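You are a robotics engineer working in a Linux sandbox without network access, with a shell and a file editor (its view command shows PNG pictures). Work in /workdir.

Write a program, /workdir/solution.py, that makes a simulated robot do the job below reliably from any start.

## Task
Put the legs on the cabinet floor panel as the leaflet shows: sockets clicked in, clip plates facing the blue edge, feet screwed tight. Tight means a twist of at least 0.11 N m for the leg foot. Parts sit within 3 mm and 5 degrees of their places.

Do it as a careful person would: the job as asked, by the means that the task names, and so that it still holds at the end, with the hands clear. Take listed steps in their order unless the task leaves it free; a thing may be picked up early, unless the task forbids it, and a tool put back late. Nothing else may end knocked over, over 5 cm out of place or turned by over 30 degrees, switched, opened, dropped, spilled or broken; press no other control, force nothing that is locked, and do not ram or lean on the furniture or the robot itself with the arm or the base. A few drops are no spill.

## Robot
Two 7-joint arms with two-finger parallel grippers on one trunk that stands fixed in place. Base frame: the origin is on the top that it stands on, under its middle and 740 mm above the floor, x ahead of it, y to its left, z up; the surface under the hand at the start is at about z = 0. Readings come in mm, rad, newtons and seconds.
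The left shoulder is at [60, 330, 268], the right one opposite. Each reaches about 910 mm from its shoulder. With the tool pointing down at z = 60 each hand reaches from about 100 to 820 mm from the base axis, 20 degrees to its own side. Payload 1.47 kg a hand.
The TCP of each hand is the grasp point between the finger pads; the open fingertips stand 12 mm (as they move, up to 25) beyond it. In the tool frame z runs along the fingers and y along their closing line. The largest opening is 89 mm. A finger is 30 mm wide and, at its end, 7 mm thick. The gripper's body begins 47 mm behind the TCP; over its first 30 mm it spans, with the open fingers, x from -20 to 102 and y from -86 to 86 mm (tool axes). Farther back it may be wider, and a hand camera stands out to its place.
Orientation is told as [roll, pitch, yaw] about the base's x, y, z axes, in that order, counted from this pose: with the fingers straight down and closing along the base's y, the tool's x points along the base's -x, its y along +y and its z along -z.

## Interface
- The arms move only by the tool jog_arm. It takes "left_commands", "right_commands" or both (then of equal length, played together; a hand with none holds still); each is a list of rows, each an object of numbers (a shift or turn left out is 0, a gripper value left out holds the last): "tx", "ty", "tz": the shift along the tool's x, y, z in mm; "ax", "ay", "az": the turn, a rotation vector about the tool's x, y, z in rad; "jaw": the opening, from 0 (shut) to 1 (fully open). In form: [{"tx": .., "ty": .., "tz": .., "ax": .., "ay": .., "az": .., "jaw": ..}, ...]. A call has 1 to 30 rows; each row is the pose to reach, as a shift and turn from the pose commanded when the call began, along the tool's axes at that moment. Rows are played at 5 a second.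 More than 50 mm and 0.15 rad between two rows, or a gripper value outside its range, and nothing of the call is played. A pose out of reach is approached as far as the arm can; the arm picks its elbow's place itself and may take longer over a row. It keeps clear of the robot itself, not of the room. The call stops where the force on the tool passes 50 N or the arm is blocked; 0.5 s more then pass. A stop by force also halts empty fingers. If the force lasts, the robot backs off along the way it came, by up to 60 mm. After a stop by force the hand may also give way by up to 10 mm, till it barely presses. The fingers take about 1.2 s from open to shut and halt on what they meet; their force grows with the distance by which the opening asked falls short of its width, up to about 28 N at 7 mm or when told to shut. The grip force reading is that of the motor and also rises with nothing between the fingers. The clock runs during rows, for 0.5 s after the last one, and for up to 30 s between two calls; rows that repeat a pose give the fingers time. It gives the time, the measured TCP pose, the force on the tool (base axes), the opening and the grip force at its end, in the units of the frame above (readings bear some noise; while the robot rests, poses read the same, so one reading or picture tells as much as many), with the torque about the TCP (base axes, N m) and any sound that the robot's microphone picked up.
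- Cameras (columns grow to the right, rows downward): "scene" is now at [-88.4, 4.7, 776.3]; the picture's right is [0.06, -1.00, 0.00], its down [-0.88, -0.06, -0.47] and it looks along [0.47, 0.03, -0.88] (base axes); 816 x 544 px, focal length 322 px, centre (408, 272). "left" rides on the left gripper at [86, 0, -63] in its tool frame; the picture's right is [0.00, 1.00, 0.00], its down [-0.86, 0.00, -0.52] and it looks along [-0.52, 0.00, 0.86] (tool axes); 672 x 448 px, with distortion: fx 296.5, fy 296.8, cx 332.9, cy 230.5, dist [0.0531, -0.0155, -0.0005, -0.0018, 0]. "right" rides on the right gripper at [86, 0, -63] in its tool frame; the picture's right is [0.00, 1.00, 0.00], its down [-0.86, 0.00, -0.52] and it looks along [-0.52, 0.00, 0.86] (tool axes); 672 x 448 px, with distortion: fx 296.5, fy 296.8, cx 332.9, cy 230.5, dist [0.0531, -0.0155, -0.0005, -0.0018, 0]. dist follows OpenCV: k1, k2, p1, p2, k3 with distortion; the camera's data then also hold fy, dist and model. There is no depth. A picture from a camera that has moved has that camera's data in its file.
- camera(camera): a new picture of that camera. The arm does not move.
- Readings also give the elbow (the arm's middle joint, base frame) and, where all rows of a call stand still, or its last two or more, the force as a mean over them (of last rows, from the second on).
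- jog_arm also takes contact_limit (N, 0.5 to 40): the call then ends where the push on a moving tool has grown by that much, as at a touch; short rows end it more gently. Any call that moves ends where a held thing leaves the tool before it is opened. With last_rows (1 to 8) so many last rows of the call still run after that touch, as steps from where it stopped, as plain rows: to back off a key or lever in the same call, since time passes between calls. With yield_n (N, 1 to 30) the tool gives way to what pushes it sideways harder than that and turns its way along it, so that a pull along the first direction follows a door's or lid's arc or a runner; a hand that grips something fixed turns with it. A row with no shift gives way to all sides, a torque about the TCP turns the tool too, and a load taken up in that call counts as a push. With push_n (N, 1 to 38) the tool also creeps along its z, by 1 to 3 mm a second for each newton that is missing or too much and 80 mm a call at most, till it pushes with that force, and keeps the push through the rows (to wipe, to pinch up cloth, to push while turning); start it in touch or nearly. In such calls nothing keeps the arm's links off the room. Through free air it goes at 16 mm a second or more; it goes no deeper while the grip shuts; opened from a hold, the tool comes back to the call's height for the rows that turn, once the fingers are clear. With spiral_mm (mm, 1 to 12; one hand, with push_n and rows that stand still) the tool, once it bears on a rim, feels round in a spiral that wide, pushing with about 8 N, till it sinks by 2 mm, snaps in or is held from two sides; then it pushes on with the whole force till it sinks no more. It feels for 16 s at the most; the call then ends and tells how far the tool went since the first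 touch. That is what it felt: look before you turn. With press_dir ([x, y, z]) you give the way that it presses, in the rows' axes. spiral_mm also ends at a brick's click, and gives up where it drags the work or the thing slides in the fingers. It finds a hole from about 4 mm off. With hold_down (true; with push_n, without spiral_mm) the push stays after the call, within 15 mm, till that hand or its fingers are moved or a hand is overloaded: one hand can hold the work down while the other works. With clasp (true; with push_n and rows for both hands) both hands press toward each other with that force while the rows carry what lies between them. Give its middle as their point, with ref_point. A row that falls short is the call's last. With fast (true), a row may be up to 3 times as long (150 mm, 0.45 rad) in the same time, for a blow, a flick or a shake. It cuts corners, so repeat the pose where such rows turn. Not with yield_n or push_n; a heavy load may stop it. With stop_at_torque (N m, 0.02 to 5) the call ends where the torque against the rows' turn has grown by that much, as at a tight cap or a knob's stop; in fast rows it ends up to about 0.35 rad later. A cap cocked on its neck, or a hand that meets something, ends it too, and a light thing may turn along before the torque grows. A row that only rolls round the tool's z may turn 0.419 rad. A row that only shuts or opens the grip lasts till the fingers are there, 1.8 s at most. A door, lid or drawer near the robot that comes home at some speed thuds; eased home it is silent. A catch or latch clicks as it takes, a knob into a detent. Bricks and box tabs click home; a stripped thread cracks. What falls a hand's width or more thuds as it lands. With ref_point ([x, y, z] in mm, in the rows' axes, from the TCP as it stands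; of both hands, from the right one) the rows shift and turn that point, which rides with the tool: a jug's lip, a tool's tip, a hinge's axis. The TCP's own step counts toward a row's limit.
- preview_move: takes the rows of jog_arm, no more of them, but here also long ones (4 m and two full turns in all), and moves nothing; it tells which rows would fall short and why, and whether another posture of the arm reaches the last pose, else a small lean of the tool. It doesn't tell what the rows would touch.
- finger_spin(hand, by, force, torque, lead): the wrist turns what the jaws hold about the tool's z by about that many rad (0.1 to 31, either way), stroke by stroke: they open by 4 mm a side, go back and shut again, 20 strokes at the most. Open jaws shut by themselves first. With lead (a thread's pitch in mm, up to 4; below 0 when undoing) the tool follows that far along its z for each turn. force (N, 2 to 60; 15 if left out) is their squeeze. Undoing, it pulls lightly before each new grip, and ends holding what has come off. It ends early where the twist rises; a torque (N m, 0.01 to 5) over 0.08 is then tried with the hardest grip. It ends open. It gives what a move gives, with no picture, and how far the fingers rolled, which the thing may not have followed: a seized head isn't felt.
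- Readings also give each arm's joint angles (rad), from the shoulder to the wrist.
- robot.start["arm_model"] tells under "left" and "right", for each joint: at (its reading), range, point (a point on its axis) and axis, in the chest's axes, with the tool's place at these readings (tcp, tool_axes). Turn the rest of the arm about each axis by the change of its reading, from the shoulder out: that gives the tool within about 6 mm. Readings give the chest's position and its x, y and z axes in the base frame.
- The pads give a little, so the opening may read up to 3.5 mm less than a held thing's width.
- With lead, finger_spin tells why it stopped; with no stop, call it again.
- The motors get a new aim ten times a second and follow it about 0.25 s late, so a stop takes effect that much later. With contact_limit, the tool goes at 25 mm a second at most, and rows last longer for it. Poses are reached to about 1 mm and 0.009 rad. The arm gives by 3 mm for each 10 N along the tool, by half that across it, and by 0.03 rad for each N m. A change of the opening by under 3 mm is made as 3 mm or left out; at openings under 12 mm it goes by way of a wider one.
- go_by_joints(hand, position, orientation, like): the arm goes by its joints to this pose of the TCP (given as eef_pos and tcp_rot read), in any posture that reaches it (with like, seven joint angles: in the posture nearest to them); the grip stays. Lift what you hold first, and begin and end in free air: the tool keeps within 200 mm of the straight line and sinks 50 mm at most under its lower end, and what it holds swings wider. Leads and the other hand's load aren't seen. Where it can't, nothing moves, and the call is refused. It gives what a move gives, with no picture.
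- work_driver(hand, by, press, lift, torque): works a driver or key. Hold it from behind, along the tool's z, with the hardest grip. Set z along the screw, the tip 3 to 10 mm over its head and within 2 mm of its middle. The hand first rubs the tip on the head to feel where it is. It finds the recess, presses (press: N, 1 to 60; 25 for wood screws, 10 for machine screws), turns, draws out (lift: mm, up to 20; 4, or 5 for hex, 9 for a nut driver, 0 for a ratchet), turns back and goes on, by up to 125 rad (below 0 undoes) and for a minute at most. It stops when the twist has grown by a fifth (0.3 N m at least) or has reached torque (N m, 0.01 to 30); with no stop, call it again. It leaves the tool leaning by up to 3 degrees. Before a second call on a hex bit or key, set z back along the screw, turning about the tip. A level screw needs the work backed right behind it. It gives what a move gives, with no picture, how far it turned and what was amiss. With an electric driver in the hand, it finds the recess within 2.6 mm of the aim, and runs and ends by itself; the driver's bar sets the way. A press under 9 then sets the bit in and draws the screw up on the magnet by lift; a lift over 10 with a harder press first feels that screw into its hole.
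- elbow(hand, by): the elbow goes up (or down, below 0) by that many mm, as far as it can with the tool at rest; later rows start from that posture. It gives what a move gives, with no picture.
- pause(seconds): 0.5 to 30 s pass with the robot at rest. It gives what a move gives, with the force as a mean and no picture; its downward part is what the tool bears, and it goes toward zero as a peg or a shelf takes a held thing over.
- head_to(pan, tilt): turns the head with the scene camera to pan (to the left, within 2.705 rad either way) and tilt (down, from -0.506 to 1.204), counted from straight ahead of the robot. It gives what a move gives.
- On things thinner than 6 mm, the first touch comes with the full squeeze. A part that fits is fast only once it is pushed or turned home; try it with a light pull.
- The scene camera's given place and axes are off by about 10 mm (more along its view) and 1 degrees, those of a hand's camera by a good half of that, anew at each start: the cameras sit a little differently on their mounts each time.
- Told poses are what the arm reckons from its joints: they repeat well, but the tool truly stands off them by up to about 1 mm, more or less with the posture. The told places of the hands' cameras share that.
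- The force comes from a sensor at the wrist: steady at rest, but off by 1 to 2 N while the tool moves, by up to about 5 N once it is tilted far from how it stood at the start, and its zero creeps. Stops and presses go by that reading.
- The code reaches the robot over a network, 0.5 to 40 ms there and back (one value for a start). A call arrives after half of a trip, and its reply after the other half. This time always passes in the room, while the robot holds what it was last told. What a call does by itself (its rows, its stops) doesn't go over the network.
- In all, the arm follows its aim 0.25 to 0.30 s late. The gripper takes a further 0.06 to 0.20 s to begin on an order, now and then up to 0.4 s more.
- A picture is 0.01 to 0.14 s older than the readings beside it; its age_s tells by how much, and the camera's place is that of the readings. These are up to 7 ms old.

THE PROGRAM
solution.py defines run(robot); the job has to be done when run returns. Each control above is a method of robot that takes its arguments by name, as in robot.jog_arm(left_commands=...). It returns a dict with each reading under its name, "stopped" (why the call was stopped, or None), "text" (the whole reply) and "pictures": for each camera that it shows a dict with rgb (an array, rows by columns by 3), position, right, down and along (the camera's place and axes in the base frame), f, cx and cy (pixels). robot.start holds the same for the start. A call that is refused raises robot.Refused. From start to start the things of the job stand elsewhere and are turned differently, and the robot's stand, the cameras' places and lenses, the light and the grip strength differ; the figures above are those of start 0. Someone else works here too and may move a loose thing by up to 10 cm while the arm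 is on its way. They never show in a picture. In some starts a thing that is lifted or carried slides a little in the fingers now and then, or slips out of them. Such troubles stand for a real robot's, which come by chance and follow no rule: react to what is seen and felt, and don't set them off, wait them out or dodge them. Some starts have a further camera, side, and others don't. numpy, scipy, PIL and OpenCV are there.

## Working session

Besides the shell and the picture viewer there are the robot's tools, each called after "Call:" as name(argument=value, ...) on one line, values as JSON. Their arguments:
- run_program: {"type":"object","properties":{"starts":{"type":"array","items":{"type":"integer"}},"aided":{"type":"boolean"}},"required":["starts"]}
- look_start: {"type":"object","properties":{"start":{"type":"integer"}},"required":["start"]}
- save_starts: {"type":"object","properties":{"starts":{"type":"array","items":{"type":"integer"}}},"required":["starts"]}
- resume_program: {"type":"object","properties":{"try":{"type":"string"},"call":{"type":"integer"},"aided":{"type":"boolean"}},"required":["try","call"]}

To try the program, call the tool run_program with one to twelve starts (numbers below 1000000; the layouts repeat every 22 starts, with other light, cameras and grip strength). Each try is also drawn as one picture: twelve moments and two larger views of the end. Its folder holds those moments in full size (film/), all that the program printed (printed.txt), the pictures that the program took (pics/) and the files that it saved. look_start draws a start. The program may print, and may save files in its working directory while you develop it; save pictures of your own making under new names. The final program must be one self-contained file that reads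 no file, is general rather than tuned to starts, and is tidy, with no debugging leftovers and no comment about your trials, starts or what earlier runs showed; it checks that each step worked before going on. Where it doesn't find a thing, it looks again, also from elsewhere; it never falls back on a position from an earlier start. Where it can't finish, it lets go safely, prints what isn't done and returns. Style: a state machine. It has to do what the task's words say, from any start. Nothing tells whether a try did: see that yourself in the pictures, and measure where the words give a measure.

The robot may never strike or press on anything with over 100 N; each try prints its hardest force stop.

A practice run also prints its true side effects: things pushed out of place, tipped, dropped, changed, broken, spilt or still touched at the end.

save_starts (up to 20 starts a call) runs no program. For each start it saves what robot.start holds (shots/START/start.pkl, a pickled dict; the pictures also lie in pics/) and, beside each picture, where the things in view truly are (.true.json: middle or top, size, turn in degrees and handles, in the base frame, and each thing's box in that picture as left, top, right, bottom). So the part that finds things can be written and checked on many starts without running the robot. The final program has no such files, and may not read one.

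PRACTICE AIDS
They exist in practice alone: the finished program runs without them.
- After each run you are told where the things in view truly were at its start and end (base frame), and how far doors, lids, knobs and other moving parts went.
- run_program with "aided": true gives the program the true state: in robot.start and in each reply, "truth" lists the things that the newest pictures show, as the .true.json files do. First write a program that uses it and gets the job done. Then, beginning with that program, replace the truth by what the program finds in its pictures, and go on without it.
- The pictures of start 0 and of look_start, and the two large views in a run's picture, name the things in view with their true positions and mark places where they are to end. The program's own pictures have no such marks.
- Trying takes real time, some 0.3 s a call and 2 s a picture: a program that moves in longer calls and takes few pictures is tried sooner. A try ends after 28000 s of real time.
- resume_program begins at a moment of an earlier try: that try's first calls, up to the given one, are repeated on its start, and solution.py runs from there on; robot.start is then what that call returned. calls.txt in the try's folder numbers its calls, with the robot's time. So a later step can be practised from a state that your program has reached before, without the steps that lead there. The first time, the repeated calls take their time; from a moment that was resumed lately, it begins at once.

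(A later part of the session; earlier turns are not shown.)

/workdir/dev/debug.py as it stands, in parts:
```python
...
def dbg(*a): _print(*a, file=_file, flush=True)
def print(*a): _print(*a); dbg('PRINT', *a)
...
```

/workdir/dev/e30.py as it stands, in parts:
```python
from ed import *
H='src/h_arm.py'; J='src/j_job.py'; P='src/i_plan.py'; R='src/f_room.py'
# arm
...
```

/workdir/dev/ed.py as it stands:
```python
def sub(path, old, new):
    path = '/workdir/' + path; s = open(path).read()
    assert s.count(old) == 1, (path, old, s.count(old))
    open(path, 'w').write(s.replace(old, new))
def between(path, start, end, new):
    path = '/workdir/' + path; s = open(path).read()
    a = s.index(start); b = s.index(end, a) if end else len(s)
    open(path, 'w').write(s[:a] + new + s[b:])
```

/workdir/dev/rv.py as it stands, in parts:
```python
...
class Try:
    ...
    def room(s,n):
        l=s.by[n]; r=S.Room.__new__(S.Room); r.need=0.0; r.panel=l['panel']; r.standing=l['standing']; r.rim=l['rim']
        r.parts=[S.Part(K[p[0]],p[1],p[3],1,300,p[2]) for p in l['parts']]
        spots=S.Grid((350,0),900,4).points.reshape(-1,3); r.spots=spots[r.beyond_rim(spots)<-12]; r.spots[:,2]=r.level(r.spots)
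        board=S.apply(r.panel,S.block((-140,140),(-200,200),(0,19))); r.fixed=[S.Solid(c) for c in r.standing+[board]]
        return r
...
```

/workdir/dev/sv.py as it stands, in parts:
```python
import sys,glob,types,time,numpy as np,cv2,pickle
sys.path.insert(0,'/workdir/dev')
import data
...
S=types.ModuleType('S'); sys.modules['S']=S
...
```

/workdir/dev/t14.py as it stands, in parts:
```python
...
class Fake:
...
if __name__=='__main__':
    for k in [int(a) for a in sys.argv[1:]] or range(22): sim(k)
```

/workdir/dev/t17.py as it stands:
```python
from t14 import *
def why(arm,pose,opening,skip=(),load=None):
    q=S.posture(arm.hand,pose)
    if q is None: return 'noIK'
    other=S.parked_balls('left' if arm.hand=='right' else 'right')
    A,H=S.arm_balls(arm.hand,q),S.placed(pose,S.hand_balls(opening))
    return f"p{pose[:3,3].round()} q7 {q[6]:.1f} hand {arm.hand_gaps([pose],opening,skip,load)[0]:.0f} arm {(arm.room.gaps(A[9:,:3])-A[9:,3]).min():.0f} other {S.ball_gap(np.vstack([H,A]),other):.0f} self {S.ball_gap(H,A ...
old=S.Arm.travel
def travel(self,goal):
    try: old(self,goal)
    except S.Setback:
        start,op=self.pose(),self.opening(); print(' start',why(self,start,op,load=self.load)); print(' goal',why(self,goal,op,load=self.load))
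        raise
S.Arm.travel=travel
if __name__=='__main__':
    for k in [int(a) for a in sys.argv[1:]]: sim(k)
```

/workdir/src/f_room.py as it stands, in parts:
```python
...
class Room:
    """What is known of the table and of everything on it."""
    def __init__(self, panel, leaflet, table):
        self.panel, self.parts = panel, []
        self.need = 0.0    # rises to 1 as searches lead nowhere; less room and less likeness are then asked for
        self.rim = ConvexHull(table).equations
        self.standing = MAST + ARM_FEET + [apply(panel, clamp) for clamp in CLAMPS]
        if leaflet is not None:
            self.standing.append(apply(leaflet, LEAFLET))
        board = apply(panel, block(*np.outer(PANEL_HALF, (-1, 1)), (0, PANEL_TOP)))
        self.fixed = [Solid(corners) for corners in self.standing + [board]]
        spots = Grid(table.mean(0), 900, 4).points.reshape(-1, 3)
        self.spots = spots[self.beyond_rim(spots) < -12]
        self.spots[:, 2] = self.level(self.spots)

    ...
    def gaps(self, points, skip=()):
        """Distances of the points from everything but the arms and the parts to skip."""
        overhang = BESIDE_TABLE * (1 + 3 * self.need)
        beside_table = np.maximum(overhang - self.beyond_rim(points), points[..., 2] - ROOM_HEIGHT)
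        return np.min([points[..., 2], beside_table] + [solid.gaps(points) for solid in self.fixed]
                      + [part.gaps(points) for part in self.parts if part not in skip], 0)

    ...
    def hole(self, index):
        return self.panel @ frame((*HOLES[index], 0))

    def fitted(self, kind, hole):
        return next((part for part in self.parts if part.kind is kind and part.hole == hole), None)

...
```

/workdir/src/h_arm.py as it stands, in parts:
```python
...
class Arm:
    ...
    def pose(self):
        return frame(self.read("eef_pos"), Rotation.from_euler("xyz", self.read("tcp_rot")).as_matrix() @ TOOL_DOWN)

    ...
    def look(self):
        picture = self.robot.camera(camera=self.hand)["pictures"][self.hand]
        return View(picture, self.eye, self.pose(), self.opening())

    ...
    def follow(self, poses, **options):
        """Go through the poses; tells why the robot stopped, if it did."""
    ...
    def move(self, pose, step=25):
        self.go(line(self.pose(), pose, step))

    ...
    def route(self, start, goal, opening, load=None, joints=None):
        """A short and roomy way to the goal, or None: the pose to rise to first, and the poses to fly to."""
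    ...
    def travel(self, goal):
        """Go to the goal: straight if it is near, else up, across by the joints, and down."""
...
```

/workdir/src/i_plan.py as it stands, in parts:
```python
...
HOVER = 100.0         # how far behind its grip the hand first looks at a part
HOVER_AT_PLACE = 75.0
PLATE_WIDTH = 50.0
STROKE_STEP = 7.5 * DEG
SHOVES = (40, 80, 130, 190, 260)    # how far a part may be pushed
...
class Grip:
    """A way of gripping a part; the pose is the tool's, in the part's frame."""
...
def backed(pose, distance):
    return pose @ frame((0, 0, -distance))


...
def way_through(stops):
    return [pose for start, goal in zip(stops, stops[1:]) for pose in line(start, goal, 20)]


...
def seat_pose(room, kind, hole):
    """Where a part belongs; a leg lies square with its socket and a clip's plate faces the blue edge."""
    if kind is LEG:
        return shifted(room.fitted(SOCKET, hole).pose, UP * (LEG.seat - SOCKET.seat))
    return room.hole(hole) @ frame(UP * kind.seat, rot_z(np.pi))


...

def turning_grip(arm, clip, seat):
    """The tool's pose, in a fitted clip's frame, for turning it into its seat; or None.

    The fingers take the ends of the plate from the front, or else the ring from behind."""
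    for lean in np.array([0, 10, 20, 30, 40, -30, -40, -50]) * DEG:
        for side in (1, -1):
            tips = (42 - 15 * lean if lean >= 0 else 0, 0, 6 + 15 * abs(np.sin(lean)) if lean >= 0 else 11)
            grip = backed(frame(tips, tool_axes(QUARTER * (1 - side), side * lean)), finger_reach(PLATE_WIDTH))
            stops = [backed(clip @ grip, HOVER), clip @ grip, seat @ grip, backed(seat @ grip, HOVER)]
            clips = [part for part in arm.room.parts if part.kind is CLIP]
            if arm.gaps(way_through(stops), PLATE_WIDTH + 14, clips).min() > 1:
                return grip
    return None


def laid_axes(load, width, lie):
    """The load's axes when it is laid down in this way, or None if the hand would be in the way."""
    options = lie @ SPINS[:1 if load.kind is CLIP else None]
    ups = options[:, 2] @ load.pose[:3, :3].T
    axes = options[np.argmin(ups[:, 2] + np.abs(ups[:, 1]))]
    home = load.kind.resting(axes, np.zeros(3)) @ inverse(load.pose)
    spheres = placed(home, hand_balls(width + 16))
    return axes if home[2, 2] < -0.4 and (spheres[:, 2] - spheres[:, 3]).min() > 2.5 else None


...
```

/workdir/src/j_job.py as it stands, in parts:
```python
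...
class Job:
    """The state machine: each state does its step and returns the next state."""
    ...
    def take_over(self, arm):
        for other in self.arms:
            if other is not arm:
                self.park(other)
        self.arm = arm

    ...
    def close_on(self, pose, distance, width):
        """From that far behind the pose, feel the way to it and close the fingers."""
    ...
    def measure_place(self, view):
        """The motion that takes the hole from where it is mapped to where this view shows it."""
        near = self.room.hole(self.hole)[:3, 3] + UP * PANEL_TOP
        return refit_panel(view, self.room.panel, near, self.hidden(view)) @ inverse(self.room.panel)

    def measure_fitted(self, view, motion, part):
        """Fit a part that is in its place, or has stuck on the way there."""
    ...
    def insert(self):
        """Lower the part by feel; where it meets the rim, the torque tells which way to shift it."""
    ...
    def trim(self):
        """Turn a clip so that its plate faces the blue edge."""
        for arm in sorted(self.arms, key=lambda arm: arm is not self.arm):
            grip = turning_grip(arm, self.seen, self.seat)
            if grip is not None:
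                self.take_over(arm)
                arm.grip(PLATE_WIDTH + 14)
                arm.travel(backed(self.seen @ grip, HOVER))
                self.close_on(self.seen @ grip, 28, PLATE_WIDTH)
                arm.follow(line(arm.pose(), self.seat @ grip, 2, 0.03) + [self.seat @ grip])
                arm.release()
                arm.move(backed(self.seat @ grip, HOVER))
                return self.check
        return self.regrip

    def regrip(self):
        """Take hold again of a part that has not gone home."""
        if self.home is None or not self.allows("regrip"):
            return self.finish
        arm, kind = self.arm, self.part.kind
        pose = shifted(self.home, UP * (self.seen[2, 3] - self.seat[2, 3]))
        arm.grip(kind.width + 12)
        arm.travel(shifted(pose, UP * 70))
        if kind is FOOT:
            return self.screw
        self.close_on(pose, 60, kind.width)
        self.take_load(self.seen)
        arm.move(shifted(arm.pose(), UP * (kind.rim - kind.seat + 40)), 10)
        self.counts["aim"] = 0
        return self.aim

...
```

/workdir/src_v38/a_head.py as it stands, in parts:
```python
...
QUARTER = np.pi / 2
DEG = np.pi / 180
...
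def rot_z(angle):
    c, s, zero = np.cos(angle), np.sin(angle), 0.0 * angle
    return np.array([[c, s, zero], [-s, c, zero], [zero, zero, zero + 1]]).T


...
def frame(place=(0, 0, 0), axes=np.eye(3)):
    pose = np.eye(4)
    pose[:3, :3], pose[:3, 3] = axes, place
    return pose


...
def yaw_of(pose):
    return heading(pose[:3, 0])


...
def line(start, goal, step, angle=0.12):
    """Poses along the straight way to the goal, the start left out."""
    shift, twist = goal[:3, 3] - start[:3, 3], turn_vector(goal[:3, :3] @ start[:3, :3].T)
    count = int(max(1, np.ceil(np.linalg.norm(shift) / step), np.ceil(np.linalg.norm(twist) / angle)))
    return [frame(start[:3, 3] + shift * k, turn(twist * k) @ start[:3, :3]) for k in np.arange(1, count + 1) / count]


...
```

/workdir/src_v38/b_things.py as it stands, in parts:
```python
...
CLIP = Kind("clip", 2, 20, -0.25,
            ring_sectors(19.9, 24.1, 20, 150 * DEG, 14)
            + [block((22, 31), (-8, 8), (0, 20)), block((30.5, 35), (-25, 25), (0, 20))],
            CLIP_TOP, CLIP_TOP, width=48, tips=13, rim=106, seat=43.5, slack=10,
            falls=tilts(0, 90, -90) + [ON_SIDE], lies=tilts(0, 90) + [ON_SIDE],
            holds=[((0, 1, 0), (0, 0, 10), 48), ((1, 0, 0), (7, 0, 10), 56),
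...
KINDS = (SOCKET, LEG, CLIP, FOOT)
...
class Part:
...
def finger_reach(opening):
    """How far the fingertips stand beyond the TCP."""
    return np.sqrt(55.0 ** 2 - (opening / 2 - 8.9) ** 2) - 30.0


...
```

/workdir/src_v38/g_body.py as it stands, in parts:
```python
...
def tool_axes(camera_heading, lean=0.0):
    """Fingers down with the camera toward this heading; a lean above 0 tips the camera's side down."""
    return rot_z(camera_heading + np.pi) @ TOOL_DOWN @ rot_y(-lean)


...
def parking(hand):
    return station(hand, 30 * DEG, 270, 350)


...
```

View /workdir/view/a.png

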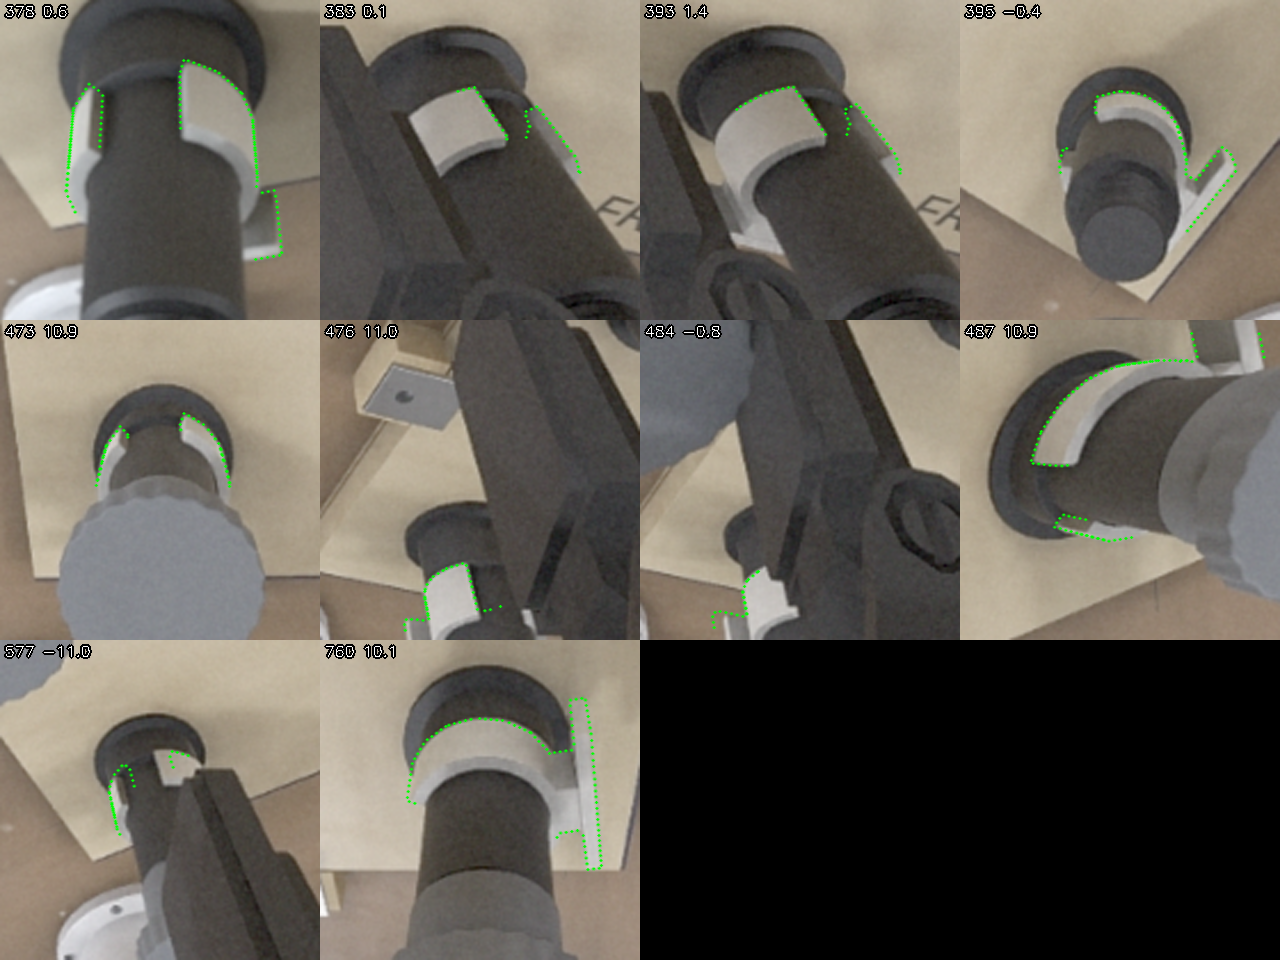

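```bash
cd /workdir; cp -r src src_v40; cat > /tmp/e.py <<'E'
import sys; sys.path.insert(0,'/workdir/dev')
from ed import *
between('src/i_plan.py','def turning_grip(arm, clip, seat):','def laid_axes(load, width, lie):','''def turning_grips():
    """Grips for turning a fitted clip: on both ends of its plate from the front, or on one end from the side."""
    tips = [((42 - 15 * lean, 0, 6 + 15 * np.sin(lean)), 0, lean, PLATE_WIDTH, 14)
            for lean in np.arange(0, 41, 10) * DEG]
    tips += [((32.7, end * (17 + 15 * np.cos(lean)), 15 - 15 * np.sin(lean)), end * QUARTER, lean, PLATE_THICKNESS, 10)
             for lean in np.array([40, 30, 50]) * DEG for end in (1, -1)]
    return [Grip(CLIP, backed(frame(place, axes), finger_reach(width)), width, lean, opening=width + slack)
            for place, side, lean, width, slack in tips
            for axes in (tool_axes(side, lean), tool_axes(side + np.pi, -lean))]


def turning_way(arms, clip, seat):
    """A way of turning a fitted clip from its pose into its seat: arm and grip; or None."""
    for grip in turning_grips():
        stops = [backed(clip @ grip.pose, HOVER), clip @ grip.pose, seat @ grip.pose, backed(seat @ grip.pose, HOVER)]
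        for arm in arms:
            clips = [part for part in arm.room.parts if part.kind is CLIP]
            if (arm.gaps(way_through(stops), grip.opening, clips).min() > 1
                    and arm.route(parking(arm.hand), stops[0], grip.opening)):
                return arm, grip
    return None


''')
sub('src/i_plan.py','PLATE_WIDTH = 50.0\n','PLATE_WIDTH, PLATE_THICKNESS = 50.0, 4.5\n')
between('src/j_job.py','''        for arm in sorted(self.arms, key=lambda arm: arm is not self.arm):
            grip = turning_grip(''','    def regrip(self):','''        way = turning_way(sorted(self.arms, key=lambda arm: arm is not self.arm), self.seen, self.seat)
        if not way:
            return self.regrip
        arm, grip = way
        self.take_over(arm)
        arm.grip(grip.opening)
        arm.travel(backed(self.seen @ grip.pose, HOVER))
        self.close_on(self.seen @ grip.pose, 28, grip.width)
        arm.follow([pose @ grip.pose for pose in line(self.seen, self.seat, 2, 0.03) + [self.seat]])
        arm.grip(grip.opening)
        arm.move(backed(self.seat @ grip.pose, HOVER))
        return self.check

''')
E
cat dev/ed.py; python3 /tmp/e.py; grep -n "turning" src/*.py dev/debug.py dev/t14.py
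cd dev; cat > t105.py <<'E'
from t14 import *
def full(k,feet=True):
    P,lf,tb,T=W[k]; room=S.Room(P,lf,tb); J=S.Job(Fake()); J.room=room
    for a in J.arms: a.room=room
    for kind in S.KINDS[:4 if feet else 3]:
        for h in range(kind.count): room.parts.append(S.Part(kind,S.seat_pose(room,kind,h),hole=h,done=True))
    return J
if __name__=='__main__':
  for k in range(22):
    J=full(k); out=[]
    for h in (0,1):
        seat=J.room.fitted(S.CLIP,h).pose
        for t in (-40,-12,-4,4,12,40):
            w=S.turning_way(J.arms,seat@S.frame(axes=S.rot_z(t*S.DEG)),seat)
            out.append('-----' if w is None else f"{w[0].hand[0]}{'E' if w[1].width<10 else 'f'}{w[1].lean/S.DEG:02.0f} ")
        out.append('|')
    print(k,' '.join(out),flush=True)
E
python3 t105.py
```

```text
def sub(path, old, new):
    path = '/workdir/' + path; s = open(path).read()
    assert s.count(old) == 1, (path, old, s.count(old))
    open(path, 'w').write(s.replace(old, new))
def between(path, start, end, new):
    path = '/workdir/' + path; s = open(path).read()
    a = s.index(start); b = s.index(end, a) if end else len(s)
    open(path, 'w').write(s[:a] + new + s[b:])
src/h_arm.py:191:        """The torque that holds the hand back from turning clockwise about the upright through a point of the tool."""
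src/i_plan.py:230:def turning_grips():
src/i_plan.py:231:    """Grips for turning a fitted clip: on both ends of its plate from the front, or on one end from the side."""
src/i_plan.py:241:def turning_way(arms, clip, seat):
src/i_plan.py:242:    """A way of turning a fitted clip from its pose into its seat: arm and grip; or None."""
src/i_plan.py:243:    for grip in turning_grips():
src/j_job.py:436:                raise Setback("the hand met something in turning back")
src/j_job.py:456:        way = turning_way(sorted(self.arms, key=lambda arm: arm is not self.arm), self.seen, self.seat)
dev/t14.py:48:                if part.kind is S.CLIP: tag+='['+''.join(a_.hand[0] if S.turning_grip(a_,seat@S.frame(axes=S.rot_z(t*S.DEG)),seat) is not None else '-' for t in (-15,15) for a_ in J.arms)+']'
0 lE40  lE40  lE40  lE40  lE40  lE40  | lf10  lf10  lf10  lf10  lf10  lf10  |
1 lf10  lf10  lf10  lf10  lf10  lf10  | lf10  lf10  lf10  rf10  rE40  rE40  |
2 lE40  lE40  lE40  lE40  lE40  lE40  | lf10  lf10  lf10  lf10  lf10  rE40  |
3 lE40  lE40  lE40  lE40  lE40  lE40  | lf10  lf10  lf10  lf10  lf10  lf10  |
4 lf10  lf10  lf10  lf10  lf10  lf10  | lf10  lf10  lf10  rf10  rE40  rE40  |
5 ----- lE40  lE40  lE40  lE40  lE40  | lf20  lf20  lf20  lf20  lf20  lf20  |
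6 lf10  lf10  lf10  lf10  lf10  lf10  | lf10  lf10  lf10  rf10  rE40  rE40  |
7 lE40  lE40  lE40  lE40  lE40  lE40  | lf10  lf10  lf10  lf10  lf10  lf10  |
8 lE40  lE40  lE40  lE40  lE40  lE40  | lf10  lf10  lf10  lf10  lf10  lf10  |
9 lE40  lE40  lE40  lE40  lE40  lE40  | lf10  lf10  lf10  lf10  lf10  rE40  |
10 lE40  lE40  lE40  lE40  lE40  lE40  | lf10  lf10  lf10  lf10  lf10  lf10  |
11 ----- ----- ----- ----- ----- ----- | lf20  lf20  lf20  lf20  lf20  lf20  |
12 lE40  lE40  lE40  lE40  lE40  lE40  | lf10  lf10  lf10  lf10  lf10  rE40  |
13 rf10  rf10  rf10  lE40  lE40  lE40  | rE40  rf10  rf10  rf10  rf10  rf10  |
14 ----- lE40  lE40  lE40  lE40  lE40  | lf10  lf10  lf10  lf10  lf10  lf10  |
15 lf10  lf10  lf10  lf10  lf10  lf10  | lf10  lf10  lf10  rf10  rE40  rE40  |
16 ----- lE40  lE40  lE40  lE40  lE40  | lf20  lf20  lf20  lf20  lf20  lf20  |
17 lE40  lE40  lE40  lE40  lE40  lE40  | lf10  lf10  lf10  lf10  lf10  lf10  |
18 ----- lE40  lE40  lE40  lE40  lE40  | lf20  lf20  lf20  lf20  lf20  lf20  |
19 lE40  lE40  lE40  lE40  lE40  lE40  | lf10  lf10  lf10  lf10  lf10  lf10  |
20 lf10  lf10  lf10  lf10  lf10  lf10  | lf10  lf10  lf10  rf10  rE40  rE40  |
21 lE40  lE40  lE40  lE40  lE40  lE40  | lf10  lf10  lf10  lf10  lf10  lf10  |
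```

```bash
cd /workdir/dev; cat > t106.py <<'E'
from t105 import *
from t17 import why
k=int(sys.argv[1]); J=full(k); seat=J.room.fitted(S.CLIP,0).pose; print(seat[:3,3], S.yaw_of(seat)/S.DEG)
clips=[p for p in J.room.parts if p.kind is S.CLIP]
for g in S.turning_grips():
    for arm in J.arms:
        p=seat@g.pose
        print(arm.hand[0],g.width,round(g.lean/S.DEG),'cam',round(S.yaw_of(p)/S.DEG),'y',round(g.pose[1,3]),why(arm,p,g.opening,clips),'|',why(arm,S.backed(p,100),g.opening,clips))
E
python3 t106.py 11
```

```text
[174.78 309.32  43.5 ] -179.9594447719306
l 50.0 0 cam -180 y 0 noIK | noIK
r 50.0 0 cam -180 y 0 p[133. 309.  72.] q7 -1.7 hand -54 arm 9 other -65 self 362 | p[133. 309. 172.] q7 -1.7 hand -52 arm 39 other -67 self 367
l 50.0 0 cam 0 y 0 noIK | noIK
r 50.0 0 cam 0 y 0 p[133. 309.  72.] q7 1.5 hand -37 arm 9 other -59 self 362 | p[133. 309. 172.] q7 1.5 hand -37 arm 39 other -61 self 367
l 50.0 10 cam -180 y 0 noIK | noIK
r 50.0 10 cam -180 y 0 p[131. 309.  74.] q7 -1.6 hand -52 arm 1 other -78 self 362 | p[114. 309. 173.] q7 -1.6 hand -49 arm 40 other -91 self 367
l 50.0 10 cam 0 y 0 noIK | noIK
r 50.0 10 cam 0 y 0 p[131. 309.  74.] q7 1.6 hand -51 arm 1 other -78 self 362 | p[114. 309. 173.] q7 1.6 hand -55 arm 40 other -91 self 367
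l 50.0 20 cam -180 y 0 noIK | noIK
r 50.0 20 cam -180 y 0 p[130. 309.  76.] q7 -1.4 hand -73 arm -1 other -87 self 363 | p[ 96. 309. 170.] q7 -1.4 hand -69 arm 37 other -95 self 367
l 50.0 20 cam 0 y 0 noIK | noIK
r 50.0 20 cam 0 y 0 p[130. 309.  76.] q7 1.7 hand -73 arm -1 other -87 self 363 | p[ 96. 309. 170.] q7 1.7 hand -69 arm 37 other -95 self 367
l 50.0 30 cam -180 y 0 noIK | noIK
r 50.0 30 cam -180 y 0 p[129. 309.  77.] q7 -1.3 hand -79 arm -9 other -86 self 364 | p[ 79. 309. 163.] q7 -1.3 hand -56 arm 29 other -78 self 369
l 50.0 30 cam 0 y 0 noIK | noIK
r 50.0 30 cam 0 y 0 p[129. 309.  77.] q7 1.8 hand -79 arm -9 other -86 self 364 | p[ 79. 309. 163.] q7 1.8 hand -56 arm 29 other -78 self 369
l 50.0 40 cam -180 y 0 noIK | p[ 64. 309. 153.] q7 -0.3 hand -40 arm 52 other 437 self -52
r 50.0 40 cam -180 y 0 p[129. 309.  76.] q7 -1.2 hand -80 arm -11 other -91 self 366 | p[ 64. 309. 153.] q7 -1.2 hand -40 arm -9 other -52 self 370
l 50.0 40 cam 0 y 0 noIK | p[ 64. 309. 153.] q7 2.9 hand -52 arm 52 other 437 self -65
r 50.0 40 cam 0 y 0 p[129. 309.  76.] q7 1.9 hand -80 arm -11 other -91 self 366 | p[ 64. 309. 153.] q7 1.9 hand -52 arm -9 other -65 self 370
l 4.5 40 cam -90 y 44 p[142. 265.  68.] q7 -0.2 hand 9 arm 55 other 282 self 7 | p[142. 201. 144.] q7 -0.2 hand 3 arm 74 other 223 self 61
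r 4.5 40 cam -90 y 44 p[142. 265.  68.] q7 2.9 hand 9 arm 9 other 7 self 260 | p[142. 201. 144.] q7 -2.9 hand 3 arm 84 other 29 self 230
l 4.5 40 cam 90 y 44 p[142. 265.  68.] q7 2.9 hand 9 arm 56 other 282 self 2 | p[142. 201. 144.] q7 2.9 hand 46 arm 72 other 223 self 46
r 4.5 40 cam 90 y 44 p[142. 265.  68.] q7 -0.1 hand 9 arm 11 other 0 self 260 | p[142. 201. 144.] q7 0.0 hand 46 arm 67 other -19 self 229
l 4.5 40 cam 90 y -44 p[142. 354.  68.] q7 0.3 hand -1 arm 23 other 355 self -20 | p[142. 418. 144.] q7 0.3 hand 45 arm 104 other 360 self 28
r 4.5 40 cam 90 y -44 noIK | noIK
l 4.5 40 cam -90 y -44 p[142. 354.  68.] q7 -2.8 hand -1 arm 23 other 355 self -20 | p[142. 418. 144.] q7 -2.9 hand 30 arm 104 other 360 self -1
r 4.5 40 cam -90 y -44 noIK | noIK
l 4.5 30 cam -90 y 42 p[142. 267.  72.] q7 -0.4 hand 8 arm 29 other 317 self 6 | p[142. 217. 159.] q7 -0.3 hand 31 arm 110 other 279 self 48
r 4.5 30 cam -90 y 42 p[142. 267.  72.] q7 2.9 hand 8 arm 51 other 6 self 288 | p[142. 217. 159.] q7 2.7 hand 31 arm 40 other -3 self 288
l 4.5 30 cam 90 y 42 p[142. 267.  72.] q7 2.8 hand 8 arm 29 other 317 self -7 | p[142. 217. 159.] q7 2.8 hand 33 arm 110 other 279 self 19
r 4.5 30 cam 90 y 42 p[142. 267.  72.] q7 -0.2 hand 8 arm 51 other -7 self 287 | p[142. 217. 159.] q7 -0.4 hand 33 arm 40 other -39 self 288
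l 4.5 30 cam 90 y -42 noIK | p[142. 402. 159.] q7 0.4 hand 34 arm 72 other 279 self 16
r 4.5 30 cam 90 y -42 noIK | noIK
l 4.5 30 cam -90 y -42 noIK | p[142. 402. 159.] q7 -2.7 hand 12 arm 72 other 279 self -29
r 4.5 30 cam -90 y -42 noIK | noIK
l 4.5 50 cam -90 y 45 p[142. 264.  63.] q7 -0.1 hand -5 arm 89 other 256 self 7 | p[142. 187. 127.] q7 -0.1 hand -6 arm 56 other 176 self 69
r 4.5 50 cam -90 y 45 noIK | noIK
l 4.5 50 cam 90 y 45 p[142. 264.  63.] q7 2.9 hand 8 arm 88 other 256 self 7 | p[142. 187. 127.] q7 2.9 hand 14 arm 49 other 176 self 49
r 4.5 50 cam 90 y 45 noIK | noIK
l 4.5 50 cam 90 y -45 p[142. 355.  63.] q7 0.2 hand 6 arm 51 other 445 self -13 | p[142. 431. 127.] q7 0.2 hand 54 arm 130 other 450 self 34
r 4.5 50 cam 90 y -45 noIK | noIK
l 4.5 50 cam -90 y -45 p[142. 355.  63.] q7 -2.9 hand 6 arm 53 other 432 self -13 | p[142. 431. 127.] q7 -2.9 hand 54 arm 131 other 437 self 34
r 4.5 50 cam -90 y -45 noIK | noIK
```

```bash
cd /workdir; cat > /tmp/e.py <<'E'
import sys; sys.path.insert(0,'/workdir/dev')
from ed import *
sub('src/j_job.py','''        way = turning_way(sorted(self.arms, key=lambda arm: arm is not self.arm), self.seen, self.seat)
        if not way:
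            return self.regrip
''','''        arms = sorted(self.arms, key=lambda arm: arm is not self.arm)
        way = turning_way(arms, self.seen, self.seat)
        if not way:
            self.room.need = 1.0
            way = turning_way(arms, self.seen, self.seat)
        if not way:
            return self.regrip
''')
sub('src/f_room.py','''# rises to 1 as searches lead nowhere; less room and less likeness are then asked for''','''# rises to 1 where no way is found; less room and less likeness are then asked for''')
sub('dev/t14.py',"S.turning_grip(a_,seat@S.frame(axes=S.rot_z(t*S.DEG)),seat)","S.turning_way([a_],seat@S.frame(axes=S.rot_z(t*S.DEG)),seat)")
sub('dev/t105.py',"            out.append('-----'","            if w is None:\n                J.room.need=1.0; w=S.turning_way(J.arms,seat@S.frame(axes=S.rot_z(t*S.DEG)),seat); J.room.need=0.0; out.append('*')\n            out.append('-----'")
sub('dev/t105.py',"for k in range(22):","for k in [int(a) for a in sys.argv[1:]] or range(22):")
E
python3 /tmp/e.py; cd dev; python3 t105.py 5 11 14 16 18; cat debug.py; cat mk.sh; cat x41.py
```

```text
5 * lE40  lE40  lE40  lE40  lE40  lE40  | lf20  lf20  lf20  lf20  lf20  lf20  |
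11 * ----- * ----- * lE40  * lE40  * lE40  * lE40  | lf20  lf20  lf20  lf20  lf20  lf20  |
14 * lE40  lE40  lE40  lE40  lE40  lE40  | lf10  lf10  lf10  lf10  lf10  lf10  |
16 * lE40  lE40  lE40  lE40  lE40  lE40  | lf20  lf20  lf20  lf20  lf20  lf20  |
18 * ----- lE40  lE40  lE40  lE40  lE40  | lf20  lf20  lf20  lf20  lf20  lf20  |


# ---- dev only
import pickle, time, traceback
LOG = []
TRUTH = {}
def _r(a, n=1): return np.round(np.asarray(a, float), n).tolist()
def _p(pose): return f"{_r(pose[:3,3])} {_r(turn_vector(pose[:3,:3])/DEG)}"
def _held(pose): 
    R = pose[:3,:3]; return f"{_r(pose[:3,3],2)} ax{_r(R[:2,2]/DEG)} yaw{np.arctan2(R[1,0],R[0,0])/DEG:.1f}"
_print = print
_file = open('debug.txt', 'w')
def dbg(*a): _print(*a, file=_file, flush=True)
def print(*a): _print(*a); dbg('PRINT', *a)
def _wrap(cls, name, after=None, before=None):
    f = getattr(cls, name)
    def g(self, *a, **k):
        if before: before(self, *a, **k)
        r = f(self, *a, **k)
        if after: after(self, r, *a, **k)
        return r
    g.__name__ = name
    setattr(cls, name, g)
_n = [0]
_real_call = Arm.call
def _call(self, control, **k):
    _n[0] += 1
    self.readings['heard'] = None
    try: return _real_call(self, control, **k)
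    finally:
        r = self.readings
        opts = {a: b for a, b in k.items() if not a.endswith('commands') and a not in ('hand', 'position', 'orientation', 'like', 'ref_point', 'press_dir')}
        rows = k.get(self.hand + '_commands')
        dbg(f"   {_n[0]} t{r['t']:.0f} {self.hand[0]} {control[:3]}{len(rows) if rows else ''} {' '.join(f'{a[:4]}{b}' for a, b in opts.items())} {_s(self.read('eef_pos'))} {_s(self.read('tcp_rot')/DEG)} F{_s(self.wrench()[:3])} T{_s(self.wrench()[3:],2)} op{self.opening()}", (r.get('stopped') or '')[:110], r.get('heard') or '')
def _s(a, n=1): return '[' + ' '.join(f'{x:.{n}f}' for x in a) + ']'
Arm.call = _call
def _look(self, v):
    _n[0] += 1
    LOG.append(dict(n=_n[0], hand=self.hand, tool=v.tool, opening=v.opening, mount=self.eye.mount.copy(), gain=self.eye.gain.copy(), state=CUR[0],
                    load=self.load and (self.load.kind.name, self.load.pose.copy()), panel=self.room and self.room.panel,
                    parts=self.room and [(p.kind.name, p.pose.copy(), p.hole, p.score) for p in self.room.parts], standing=self.room and self.room.standing, rim=self.room and self.room.rim))
    dbg(f"   {_n[0]} look")
_wrap(Arm, 'look', _look)
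CUR = ['']
def _state(name):
    def before(self):
        CUR[0] = name
        dbg(f"== {name} cpu{time.process_time():.0f}", *( (self.arm.hand, self.part.kind.name, _r(self.part.pose[:3,3]), 'hole', self.hole, f'lean {self.grip.lean/DEG:.0f} room {self.grip.room:.0f} op {self.grip.opening}') if name == 'pick' else ()))
        if name == 'recover' and self.arm: dbg('  joints', self.arm.hand, _r(self.arm.read('joint angles'), 3))
        if name == 'choose': dbg('  loose', [(p.kind.name[0], *_r(p.pose[:2,3], 0), round(float(p.score), 1), *(['?'] * bool(p.doubtful)), *([f't{tilt_of(p.pose)/DEG:.0f}'] * (not stands(p.pose)))) for p in self.room.loose()])
    _wrap(Job, name, before=before)
for _name in 'survey calibrate_closely choose search inspect pick put_down aim insert click screw let_go check recover finish start_thread trim regrip shove review'.split(): _state(_name)
_ml = Job.measure_load
def _measure_load(self, view):
    before = self.arm.load.pose.copy(); _ml(self, view)
    dbg(f"  load {self.arm.load.kind.name} s{self.arm.load.score:.2f} in tool {_held(self.arm.load.pose)} moved {_p(inverse(before) @ self.arm.load.pose)}")
Job.measure_load = _measure_load
_wrap(Job, 'measure_fitted', lambda self, r, view, motion, part: dbg(f"  fitted {part.kind.name} {part.hole} s{r.score:.2f} off {_p(inverse(motion @ part.pose) @ r.pose)}"))
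_rp = refit_panel
def refit_panel(view, panel, near, hidden):
    r = _rp(view, panel, near, hidden); dbg('  panel', _r(apply(r @ inverse(panel), near) - near, 2), round(wrap(yaw_of(r) - yaw_of(panel)) / DEG, 2)); return r
_run = run
def run(robot):
    try: _run(robot)
    except Exception: print(traceback.format_exc())
    finally: pickle.dump(LOG, open('views.pkl', 'wb'))
#!/bin/sh
cd /workdir; cat src/*.py dev/debug.py dev/$1 > solution.py; python3 -m py_compile solution.py

_rng = [None]; _plan = {}; _carries = Counter()
_fly = Arm.fly
def fly(self, pose):
    if self.load and CUR[0] == 'aim':
        if _rng[0] is None:
            _rng[0] = np.random.default_rng(int(abs(self.robot.start['left_eef_pos'][0] * 10) + self.room.panel[0, 3] * 1000))
            for kind in KINDS: _plan[kind] = _rng[0].integers(kind.count)
        kind = self.load.kind
        if _plan[kind] == len([p for p in self.room.parts if p.kind is kind and p.done]):
            _plan[kind] = -1
            a, b = self.read('joint angles'), posture(self.hand, pose)
            mid = tool_pose(self.hand, a + (b - a) * min(1, _rng[0].uniform(0.3, 1.2)))
            _fly(self, mid if posture(self.hand, mid) is not None else pose)
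            dbg('PRINT injected drop', kind.name, _r(self.pose()[:3, 3]))
            d = _rng[0].uniform(-8, 8, 3) * (1, 1, 0)
            self.play([dict(row(d * k), jaw=(self.width + 14) / 89) for k in (1, 2, 3)])
            self.play([row((0, 0, 0))] * 3)
            self.grip(0)
    _fly(self, pose)
Arm.fly = fly
```

```bash
cd /workdir; sed -i 's/for lean in np.array(\[40, 30, 50\]) \* DEG for end in (1, -1)\]/for lean in np.array([40, 35, 45, 30, 50]) * DEG for end in (1, -1)]/' src/i_plan.py; cd dev; python3 t105.py 11 18
cat > x46.py <<'E'

# mis-turn the clip at the review, then let the check mend it
_review = Job.review
_rng = [None]
_tg = turning_grips
_only = [False]
def turning_grips(): return [g for g in _tg() if g.width < 10] if _only[0] else _tg()
def review(self):
    if _rng[0] is None: _rng[0] = np.random.default_rng(int(abs(self.robot.start['left_eef_pos'][0] * 10)))
    nxt = _review(self)
    _only[0] = True
    view = self.arm.look(); motion = self.measure_place(view)
    self.seen = self.measure_fitted(view, motion, self.part).pose
    angle = _rng[0].choice([-1, 1]) * _rng[0].uniform(6, 14)
    if self.hole == 0 and self.room.hole(0)[0, 3] < 190: angle = abs(angle)
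    dbg('PRINT injected turn', angle)
    self.seat = motion @ self.part.pose @ frame(axes=rot_z(angle * DEG))
    return self.trim
review.__name__ = 'review'
Job.review = review
E
./mk.sh x46.py
```

```text
11 * ----- * ----- * lE40  * lE40  * lE40  * lE40  | lf20  lf20  lf20  lf20  lf20  lf20  |
18 * ----- lE40  lE40  lE40  lE40  lE40  | lf20  lf20  lf20  lf20  lf20  lf20  |
```

Call:
run_program(starts=[225,231,238,220])

```text
start 225: the program ran to its end; ended at 1454 s after 816 calls; force stops 0; side effects: none; picture: runs/041_start225/film.png
truly, at the start (base frame, mm): cabinet leg middle [195.0, 339.0, 52.0], turned 54.0 degrees; cabinet leg middle [478.0, -230.0, 52.0], turned -157.0 degrees; toe kick clip middle [167.0, -157.0, 10.0], turned 79.0 degrees; cabinet leg middle [367.0, 521.0, 52.0], turned 100.0 degrees; cabinet leg middle [482.0, -305.0, 52.0], turned 124.0 degrees; leg socket middle [90.0, 68.0, 18.0], turned -177.0 degrees; leg foot middle [433.0, 438.0, 19.0], turned 43.0 degrees; leg socket middle [284.0, -183.0, 18.0], turned 139.0 degrees; leg foot middle [266.0, -393.0, 19.0], turned 99.0 degrees; leg socket middle [548.0, 434.0, 18.0], turned 153.0 degrees; leg foot middle [276.0, 418.0, 19.0], turned -46.0 degrees; leg socket middle [383.0, -177.0, 18.0], turned 150.0 degrees; leg foot middle [603.0, -178.0, 19.0], turned 133.0 degrees; leaflet middle [574.0, 128.0, 133.0], turned -87.0 degrees
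truly, at the end (base frame, mm): cabinet leg middle [395.0, -20.0, 78.0], turned 58.0 degrees; toe kick clip middle [219.0, 260.0, 53.0], turned -92.0 degrees; cabinet leg middle [395.0, 260.0, 78.0], turned 151.0 degrees; toe kick clip middle [219.0, -20.0, 53.0], turned -89.0 degrees; cabinet leg middle [225.0, 260.0, 78.0], turned 137.0 degrees; cabinet leg middle [225.0, -20.0, 78.0], turned -180.0 degrees; leg socket middle [225.0, -20.0, 26.0], turned -178.0 degrees; leg foot middle [395.0, 260.0, 125.0], turned -92.0 degrees; leg socket middle [225.0, 260.0, 26.0], turned 49.0 degrees; leg foot middle [225.0, -20.0, 125.0], turned 172.0 degrees; leg socket middle [395.0, 260.0, 26.0], turned 63.0 degrees; leg foot middle [225.0, 260.0, 125.0], turned -123.0 degrees; leg socket middle [395.0, -20.0, 26.0], turned -120.0 degrees; leg foot middle [395.0, -20.0, 125.0], turned -65.0 degrees; leaflet middle [574.0, 128.0, 133.0], turned -87.0 degrees
Setback: go_by_joints was refused: it found no way there; nothing moved
Traceback (most recent call last):
  File "solution.py", line 2323, in run
    try: _run(robot)
         ~~~~^^^^^^^
  File "solution.py", line 2259, in run
    Job(robot).run()
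    ~~~~~~~~~~~~~~^^
  File "solution.py", line 1728, in run
    state = state()
  File "solution.py", line 2334, in review
    if _rng[0] is None: _rng[0] = np.random.default_rng(int(abs(self.robot.start['left_eef_pos'][0] * 10)))
                                                                ^^^^^^^^^^
AttributeError: 'Job' object has no attribute 'robot'. Did you mean: 'room'?

start 231: the program ran to its end; ended at 1975 s after 1191 calls; force stops 0; side effects: none; picture: runs/041_start231/film.png
truly, at the start (base frame, mm): cabinet leg middle [383.0, 615.0, 52.0], turned 101.0 degrees; toe kick clip middle [165.0, 398.0, 10.0], turned 128.0 degrees; cabinet leg middle [324.0, -237.0, 52.0], turned -45.0 degrees; toe kick clip middle [55.0, -132.0, 10.0], turned 94.0 degrees; cabinet leg middle [182.0, 552.0, 52.0], turned 80.0 degrees; cabinet leg middle [53.0, -204.0, 52.0], turned -85.0 degrees; leg socket middle [292.0, 568.0, 18.0], turned -23.0 degrees; leg foot middle [53.0, 228.0, 19.0], turned -119.0 degrees; leg socket middle [231.0, -320.0, 18.0], turned -106.0 degrees; leg foot middle [144.0, -68.0, 19.0], turned -55.0 degrees; leg socket middle [540.0, 462.0, 18.0], turned -110.0 degrees; leg foot middle [72.0, 432.0, 19.0], turned 33.0 degrees; leg socket middle [240.0, -168.0, 18.0], turned -82.0 degrees; leg foot middle [411.0, -185.0, 19.0], turned -70.0 degrees; leaflet middle [525.0, 131.0, 133.0], turned -93.0 degrees
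truly, at the end (base frame, mm): cabinet leg middle [345.0, 30.0, 78.0], turned 148.0 degrees; toe kick clip middle [169.0, 310.0, 53.0], turned -90.0 degrees; cabinet leg middle [175.0, 30.0, 78.0], turned -21.0 degrees; toe kick clip middle [169.0, 30.0, 53.0], turned -88.0 degrees; cabinet leg middle [345.0, 310.0, 78.0], turned -115.0 degrees; cabinet leg middle [175.0, 310.0, 78.0], turned 138.0 degrees; leg socket middle [345.0, 310.0, 26.0], turned 157.0 degrees; leg foot middle [175.0, 30.0, 125.0], turned 89.0 degrees; leg socket middle [345.0, 30.0, 26.0], turned 60.0 degrees; leg foot middle [345.0, 310.0, 125.0], turned -76.0 degrees; leg socket middle [175.0, 30.0, 26.0], turned -109.0 degrees; leg foot middle [345.0, 30.0, 125.0], turned -72.0 degrees; leg socket middle [175.0, 310.0, 26.0], turned -130.0 degrees; leg foot middle [175.0, 310.0, 125.0], turned 49.0 degrees; leaflet middle [537.0, 136.0, 133.0], turned -96.0 degrees
Setback: the socket slipped out of the fingers
Setback: the clip did not go in
Setback: the clip did not go in
Traceback (most recent call last):
  File "solution.py", line 2323, in run
    try: _run(robot)
         ~~~~^^^^^^^
  File "solution.py", line 2259, in run
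    Job(robot).run()
    ~~~~~~~~~~~~~~^^
  File "solution.py", line 1728, in run
    state = state()
  File "solution.py", line 2334, in review
    if _rng[0] is None: _rng[0] = np.random.default_rng(int(abs(self.robot.start['left_eef_pos'][0] * 10)))
                                                                ^^^^^^^^^^
AttributeError: 'Job' object has no attribute 'robot'. Did you mean: 'room'?

start 238: the program ran to its end; ended at 1605 s after 938 calls; force stops 0; side effects: none; picture: runs/041_start238/film.png
truly, at the start (base frame, mm): cabinet leg middle [305.0, 485.0, 52.0], turned 33.0 degrees; toe kick clip middle [229.0, 412.0, 10.0], turned 2.0 degrees; cabinet leg middle [166.0, -310.0, 52.0], turned 117.0 degrees; toe kick clip middle [471.0, -240.0, 10.0], turned 35.0 degrees; cabinet leg middle [320.0, 382.0, 52.0], turned 165.0 degrees; cabinet leg middle [29.0, -112.0, 52.0], turned 73.0 degrees; leg socket middle [44.0, 224.0, 18.0], turned -169.0 degrees; leg socket middle [225.0, -145.0, 18.0], turned 78.0 degrees; leg foot middle [319.0, -382.0, 19.0], turned 176.0 degrees; leg foot middle [441.0, 383.0, 19.0], turned 94.0 degrees; leg socket middle [130.0, -177.0, 18.0], turned 52.0 degrees; leg foot middle [-23.0, -228.0, 19.0], turned -156.0 degrees; leaflet middle [507.0, 80.0, 133.0], turned -90.0 degrees
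truly, at the end (base frame, mm): cabinet leg middle [345.0, 260.0, 78.0], turned -111.0 degrees; toe kick clip middle [168.0, 260.0, 53.0], turned -92.0 degrees; cabinet leg middle [175.0, 260.0, 78.0], turned 50.0 degrees; toe kick clip middle [169.0, -20.0, 53.0], turned -91.0 degrees; cabinet leg middle [175.0, -20.0, 78.0], turned 167.0 degrees; cabinet leg middle [345.0, -20.0, 78.0], turned 38.0 degrees; leg socket middle [345.0, 260.0, 26.0], turned -109.0 degrees; leg foot middle [175.0, -20.0, 125.0], turned -26.0 degrees; leg socket middle [175.0, -20.0, 26.0], turned 78.0 degrees; leg foot middle [175.0, 260.0, 125.0], turned 84.0 degrees; leg socket middle [345.0, -20.0, 26.0], turned 128.0 degrees; leg foot middle [345.0, 260.0, 125.0], turned -28.0 degrees; leg socket middle [175.0, 260.0, 26.0], turned -38.0 degrees; leg foot middle [345.0, -20.0, 125.0], turned 159.0 degrees; leaflet middle [507.0, 80.0, 133.0], turned -90.0 degrees
Traceback (most recent call last):
  File "solution.py", line 2323, in run
    try: _run(robot)
         ~~~~^^^^^^^
  File "solution.py", line 2259, in run
    Job(robot).run()
    ~~~~~~~~~~~~~~^^
  File "solution.py", line 1728, in run
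    state = state()
  File "solution.py", line 2334, in review
    if _rng[0] is None: _rng[0] = np.random.default_rng(int(abs(self.robot.start['left_eef_pos'][0] * 10)))
                                                                ^^^^^^^^^^
AttributeError: 'Job' object has no attribute 'robot'. Did you mean: 'room'?

start 220: the program ran to its end; ended at 1446 s after 829 calls; force stops 0; side effects: none; picture: runs/041_start220/film.png
truly, at the start (base frame, mm): cabinet leg middle [295.0, 476.0, 52.0], turned -79.0 degrees; toe kick clip middle [551.0, 410.0, 10.0], turned 154.0 degrees; cabinet leg middle [443.0, -160.0, 52.0], turned -157.0 degrees; toe kick clip middle [394.0, -287.0, 10.0], turned 160.0 degrees; cabinet leg middle [418.0, 347.0, 52.0], turned 95.0 degrees; cabinet leg middle [64.0, -204.0, 52.0], turned 142.0 degrees; leg socket middle [432.0, 455.0, 18.0], turned 167.0 degrees; leg foot middle [162.0, 393.0, 19.0], turned 163.0 degrees; leg socket middle [198.0, -167.0, 18.0], turned -1.0 degrees; leg foot middle [236.0, -417.0, 19.0], turned -14.0 degrees; leg socket middle [185.0, 304.0, 18.0], turned 169.0 degrees; leg foot middle [451.0, 577.0, 19.0], turned -92.0 degrees; leg socket middle [549.0, -232.0, 18.0], turned 60.0 degrees; leg foot middle [502.0, -388.0, 19.0], turned -55.0 degrees; leaflet middle [601.0, 108.0, 133.0], turned -90.0 degrees
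truly, at the end (base frame, mm): cabinet leg middle [445.0, 210.0, 78.0], turned 137.0 degrees; toe kick clip middle [269.0, 210.0, 53.0], turned -89.0 degrees; cabinet leg middle [275.0, -70.0, 78.0], turned -94.0 degrees; toe kick clip middle [269.0, -70.0, 53.0], turned -90.0 degrees; cabinet leg middle [275.0, 210.0, 78.0], turned 75.0 degrees; cabinet leg middle [445.0, -70.0, 78.0], turned 178.0 degrees; leg socket middle [275.0, 210.0, 26.0], turned 77.0 degrees; leg foot middle [445.0, 210.0, 125.0], turned -33.0 degrees; leg socket middle [275.0, -70.0, 26.0], turned -2.0 degrees; leg foot middle [445.0, -70.0, 125.0], turned -166.0 degrees; leg socket middle [445.0, 210.0, 26.0], turned 49.0 degrees; leg foot middle [275.0, 210.0, 125.0], turned -171.0 degrees; leg socket middle [445.0, -70.0, 26.0], turned -180.0 degrees; leg foot middle [275.0, -70.0, 125.0], turned 3.0 degrees; leaflet middle [601.0, 108.0, 133.0], turned -90.0 degrees
Setback: the socket slipped out of the fingers
Traceback (most recent call last):
  File "solution.py", line 2323, in run
    try: _run(robot)
         ~~~~^^^^^^^
  File "solution.py", line 2259, in run
    Job(robot).run()
    ~~~~~~~~~~~~~~^^
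  File "solution.py", line 1728, in run
    state = state()
  File "solution.py", line 2334, in review
    if _rng[0] is None: _rng[0] = np.random.default_rng(int(abs(self.robot.start['left_eef_pos'][0] * 10)))
                                                                ^^^^^^^^^^
AttributeError: 'Job' object has no attribute 'robot'. Did you mean: 'room'?
```

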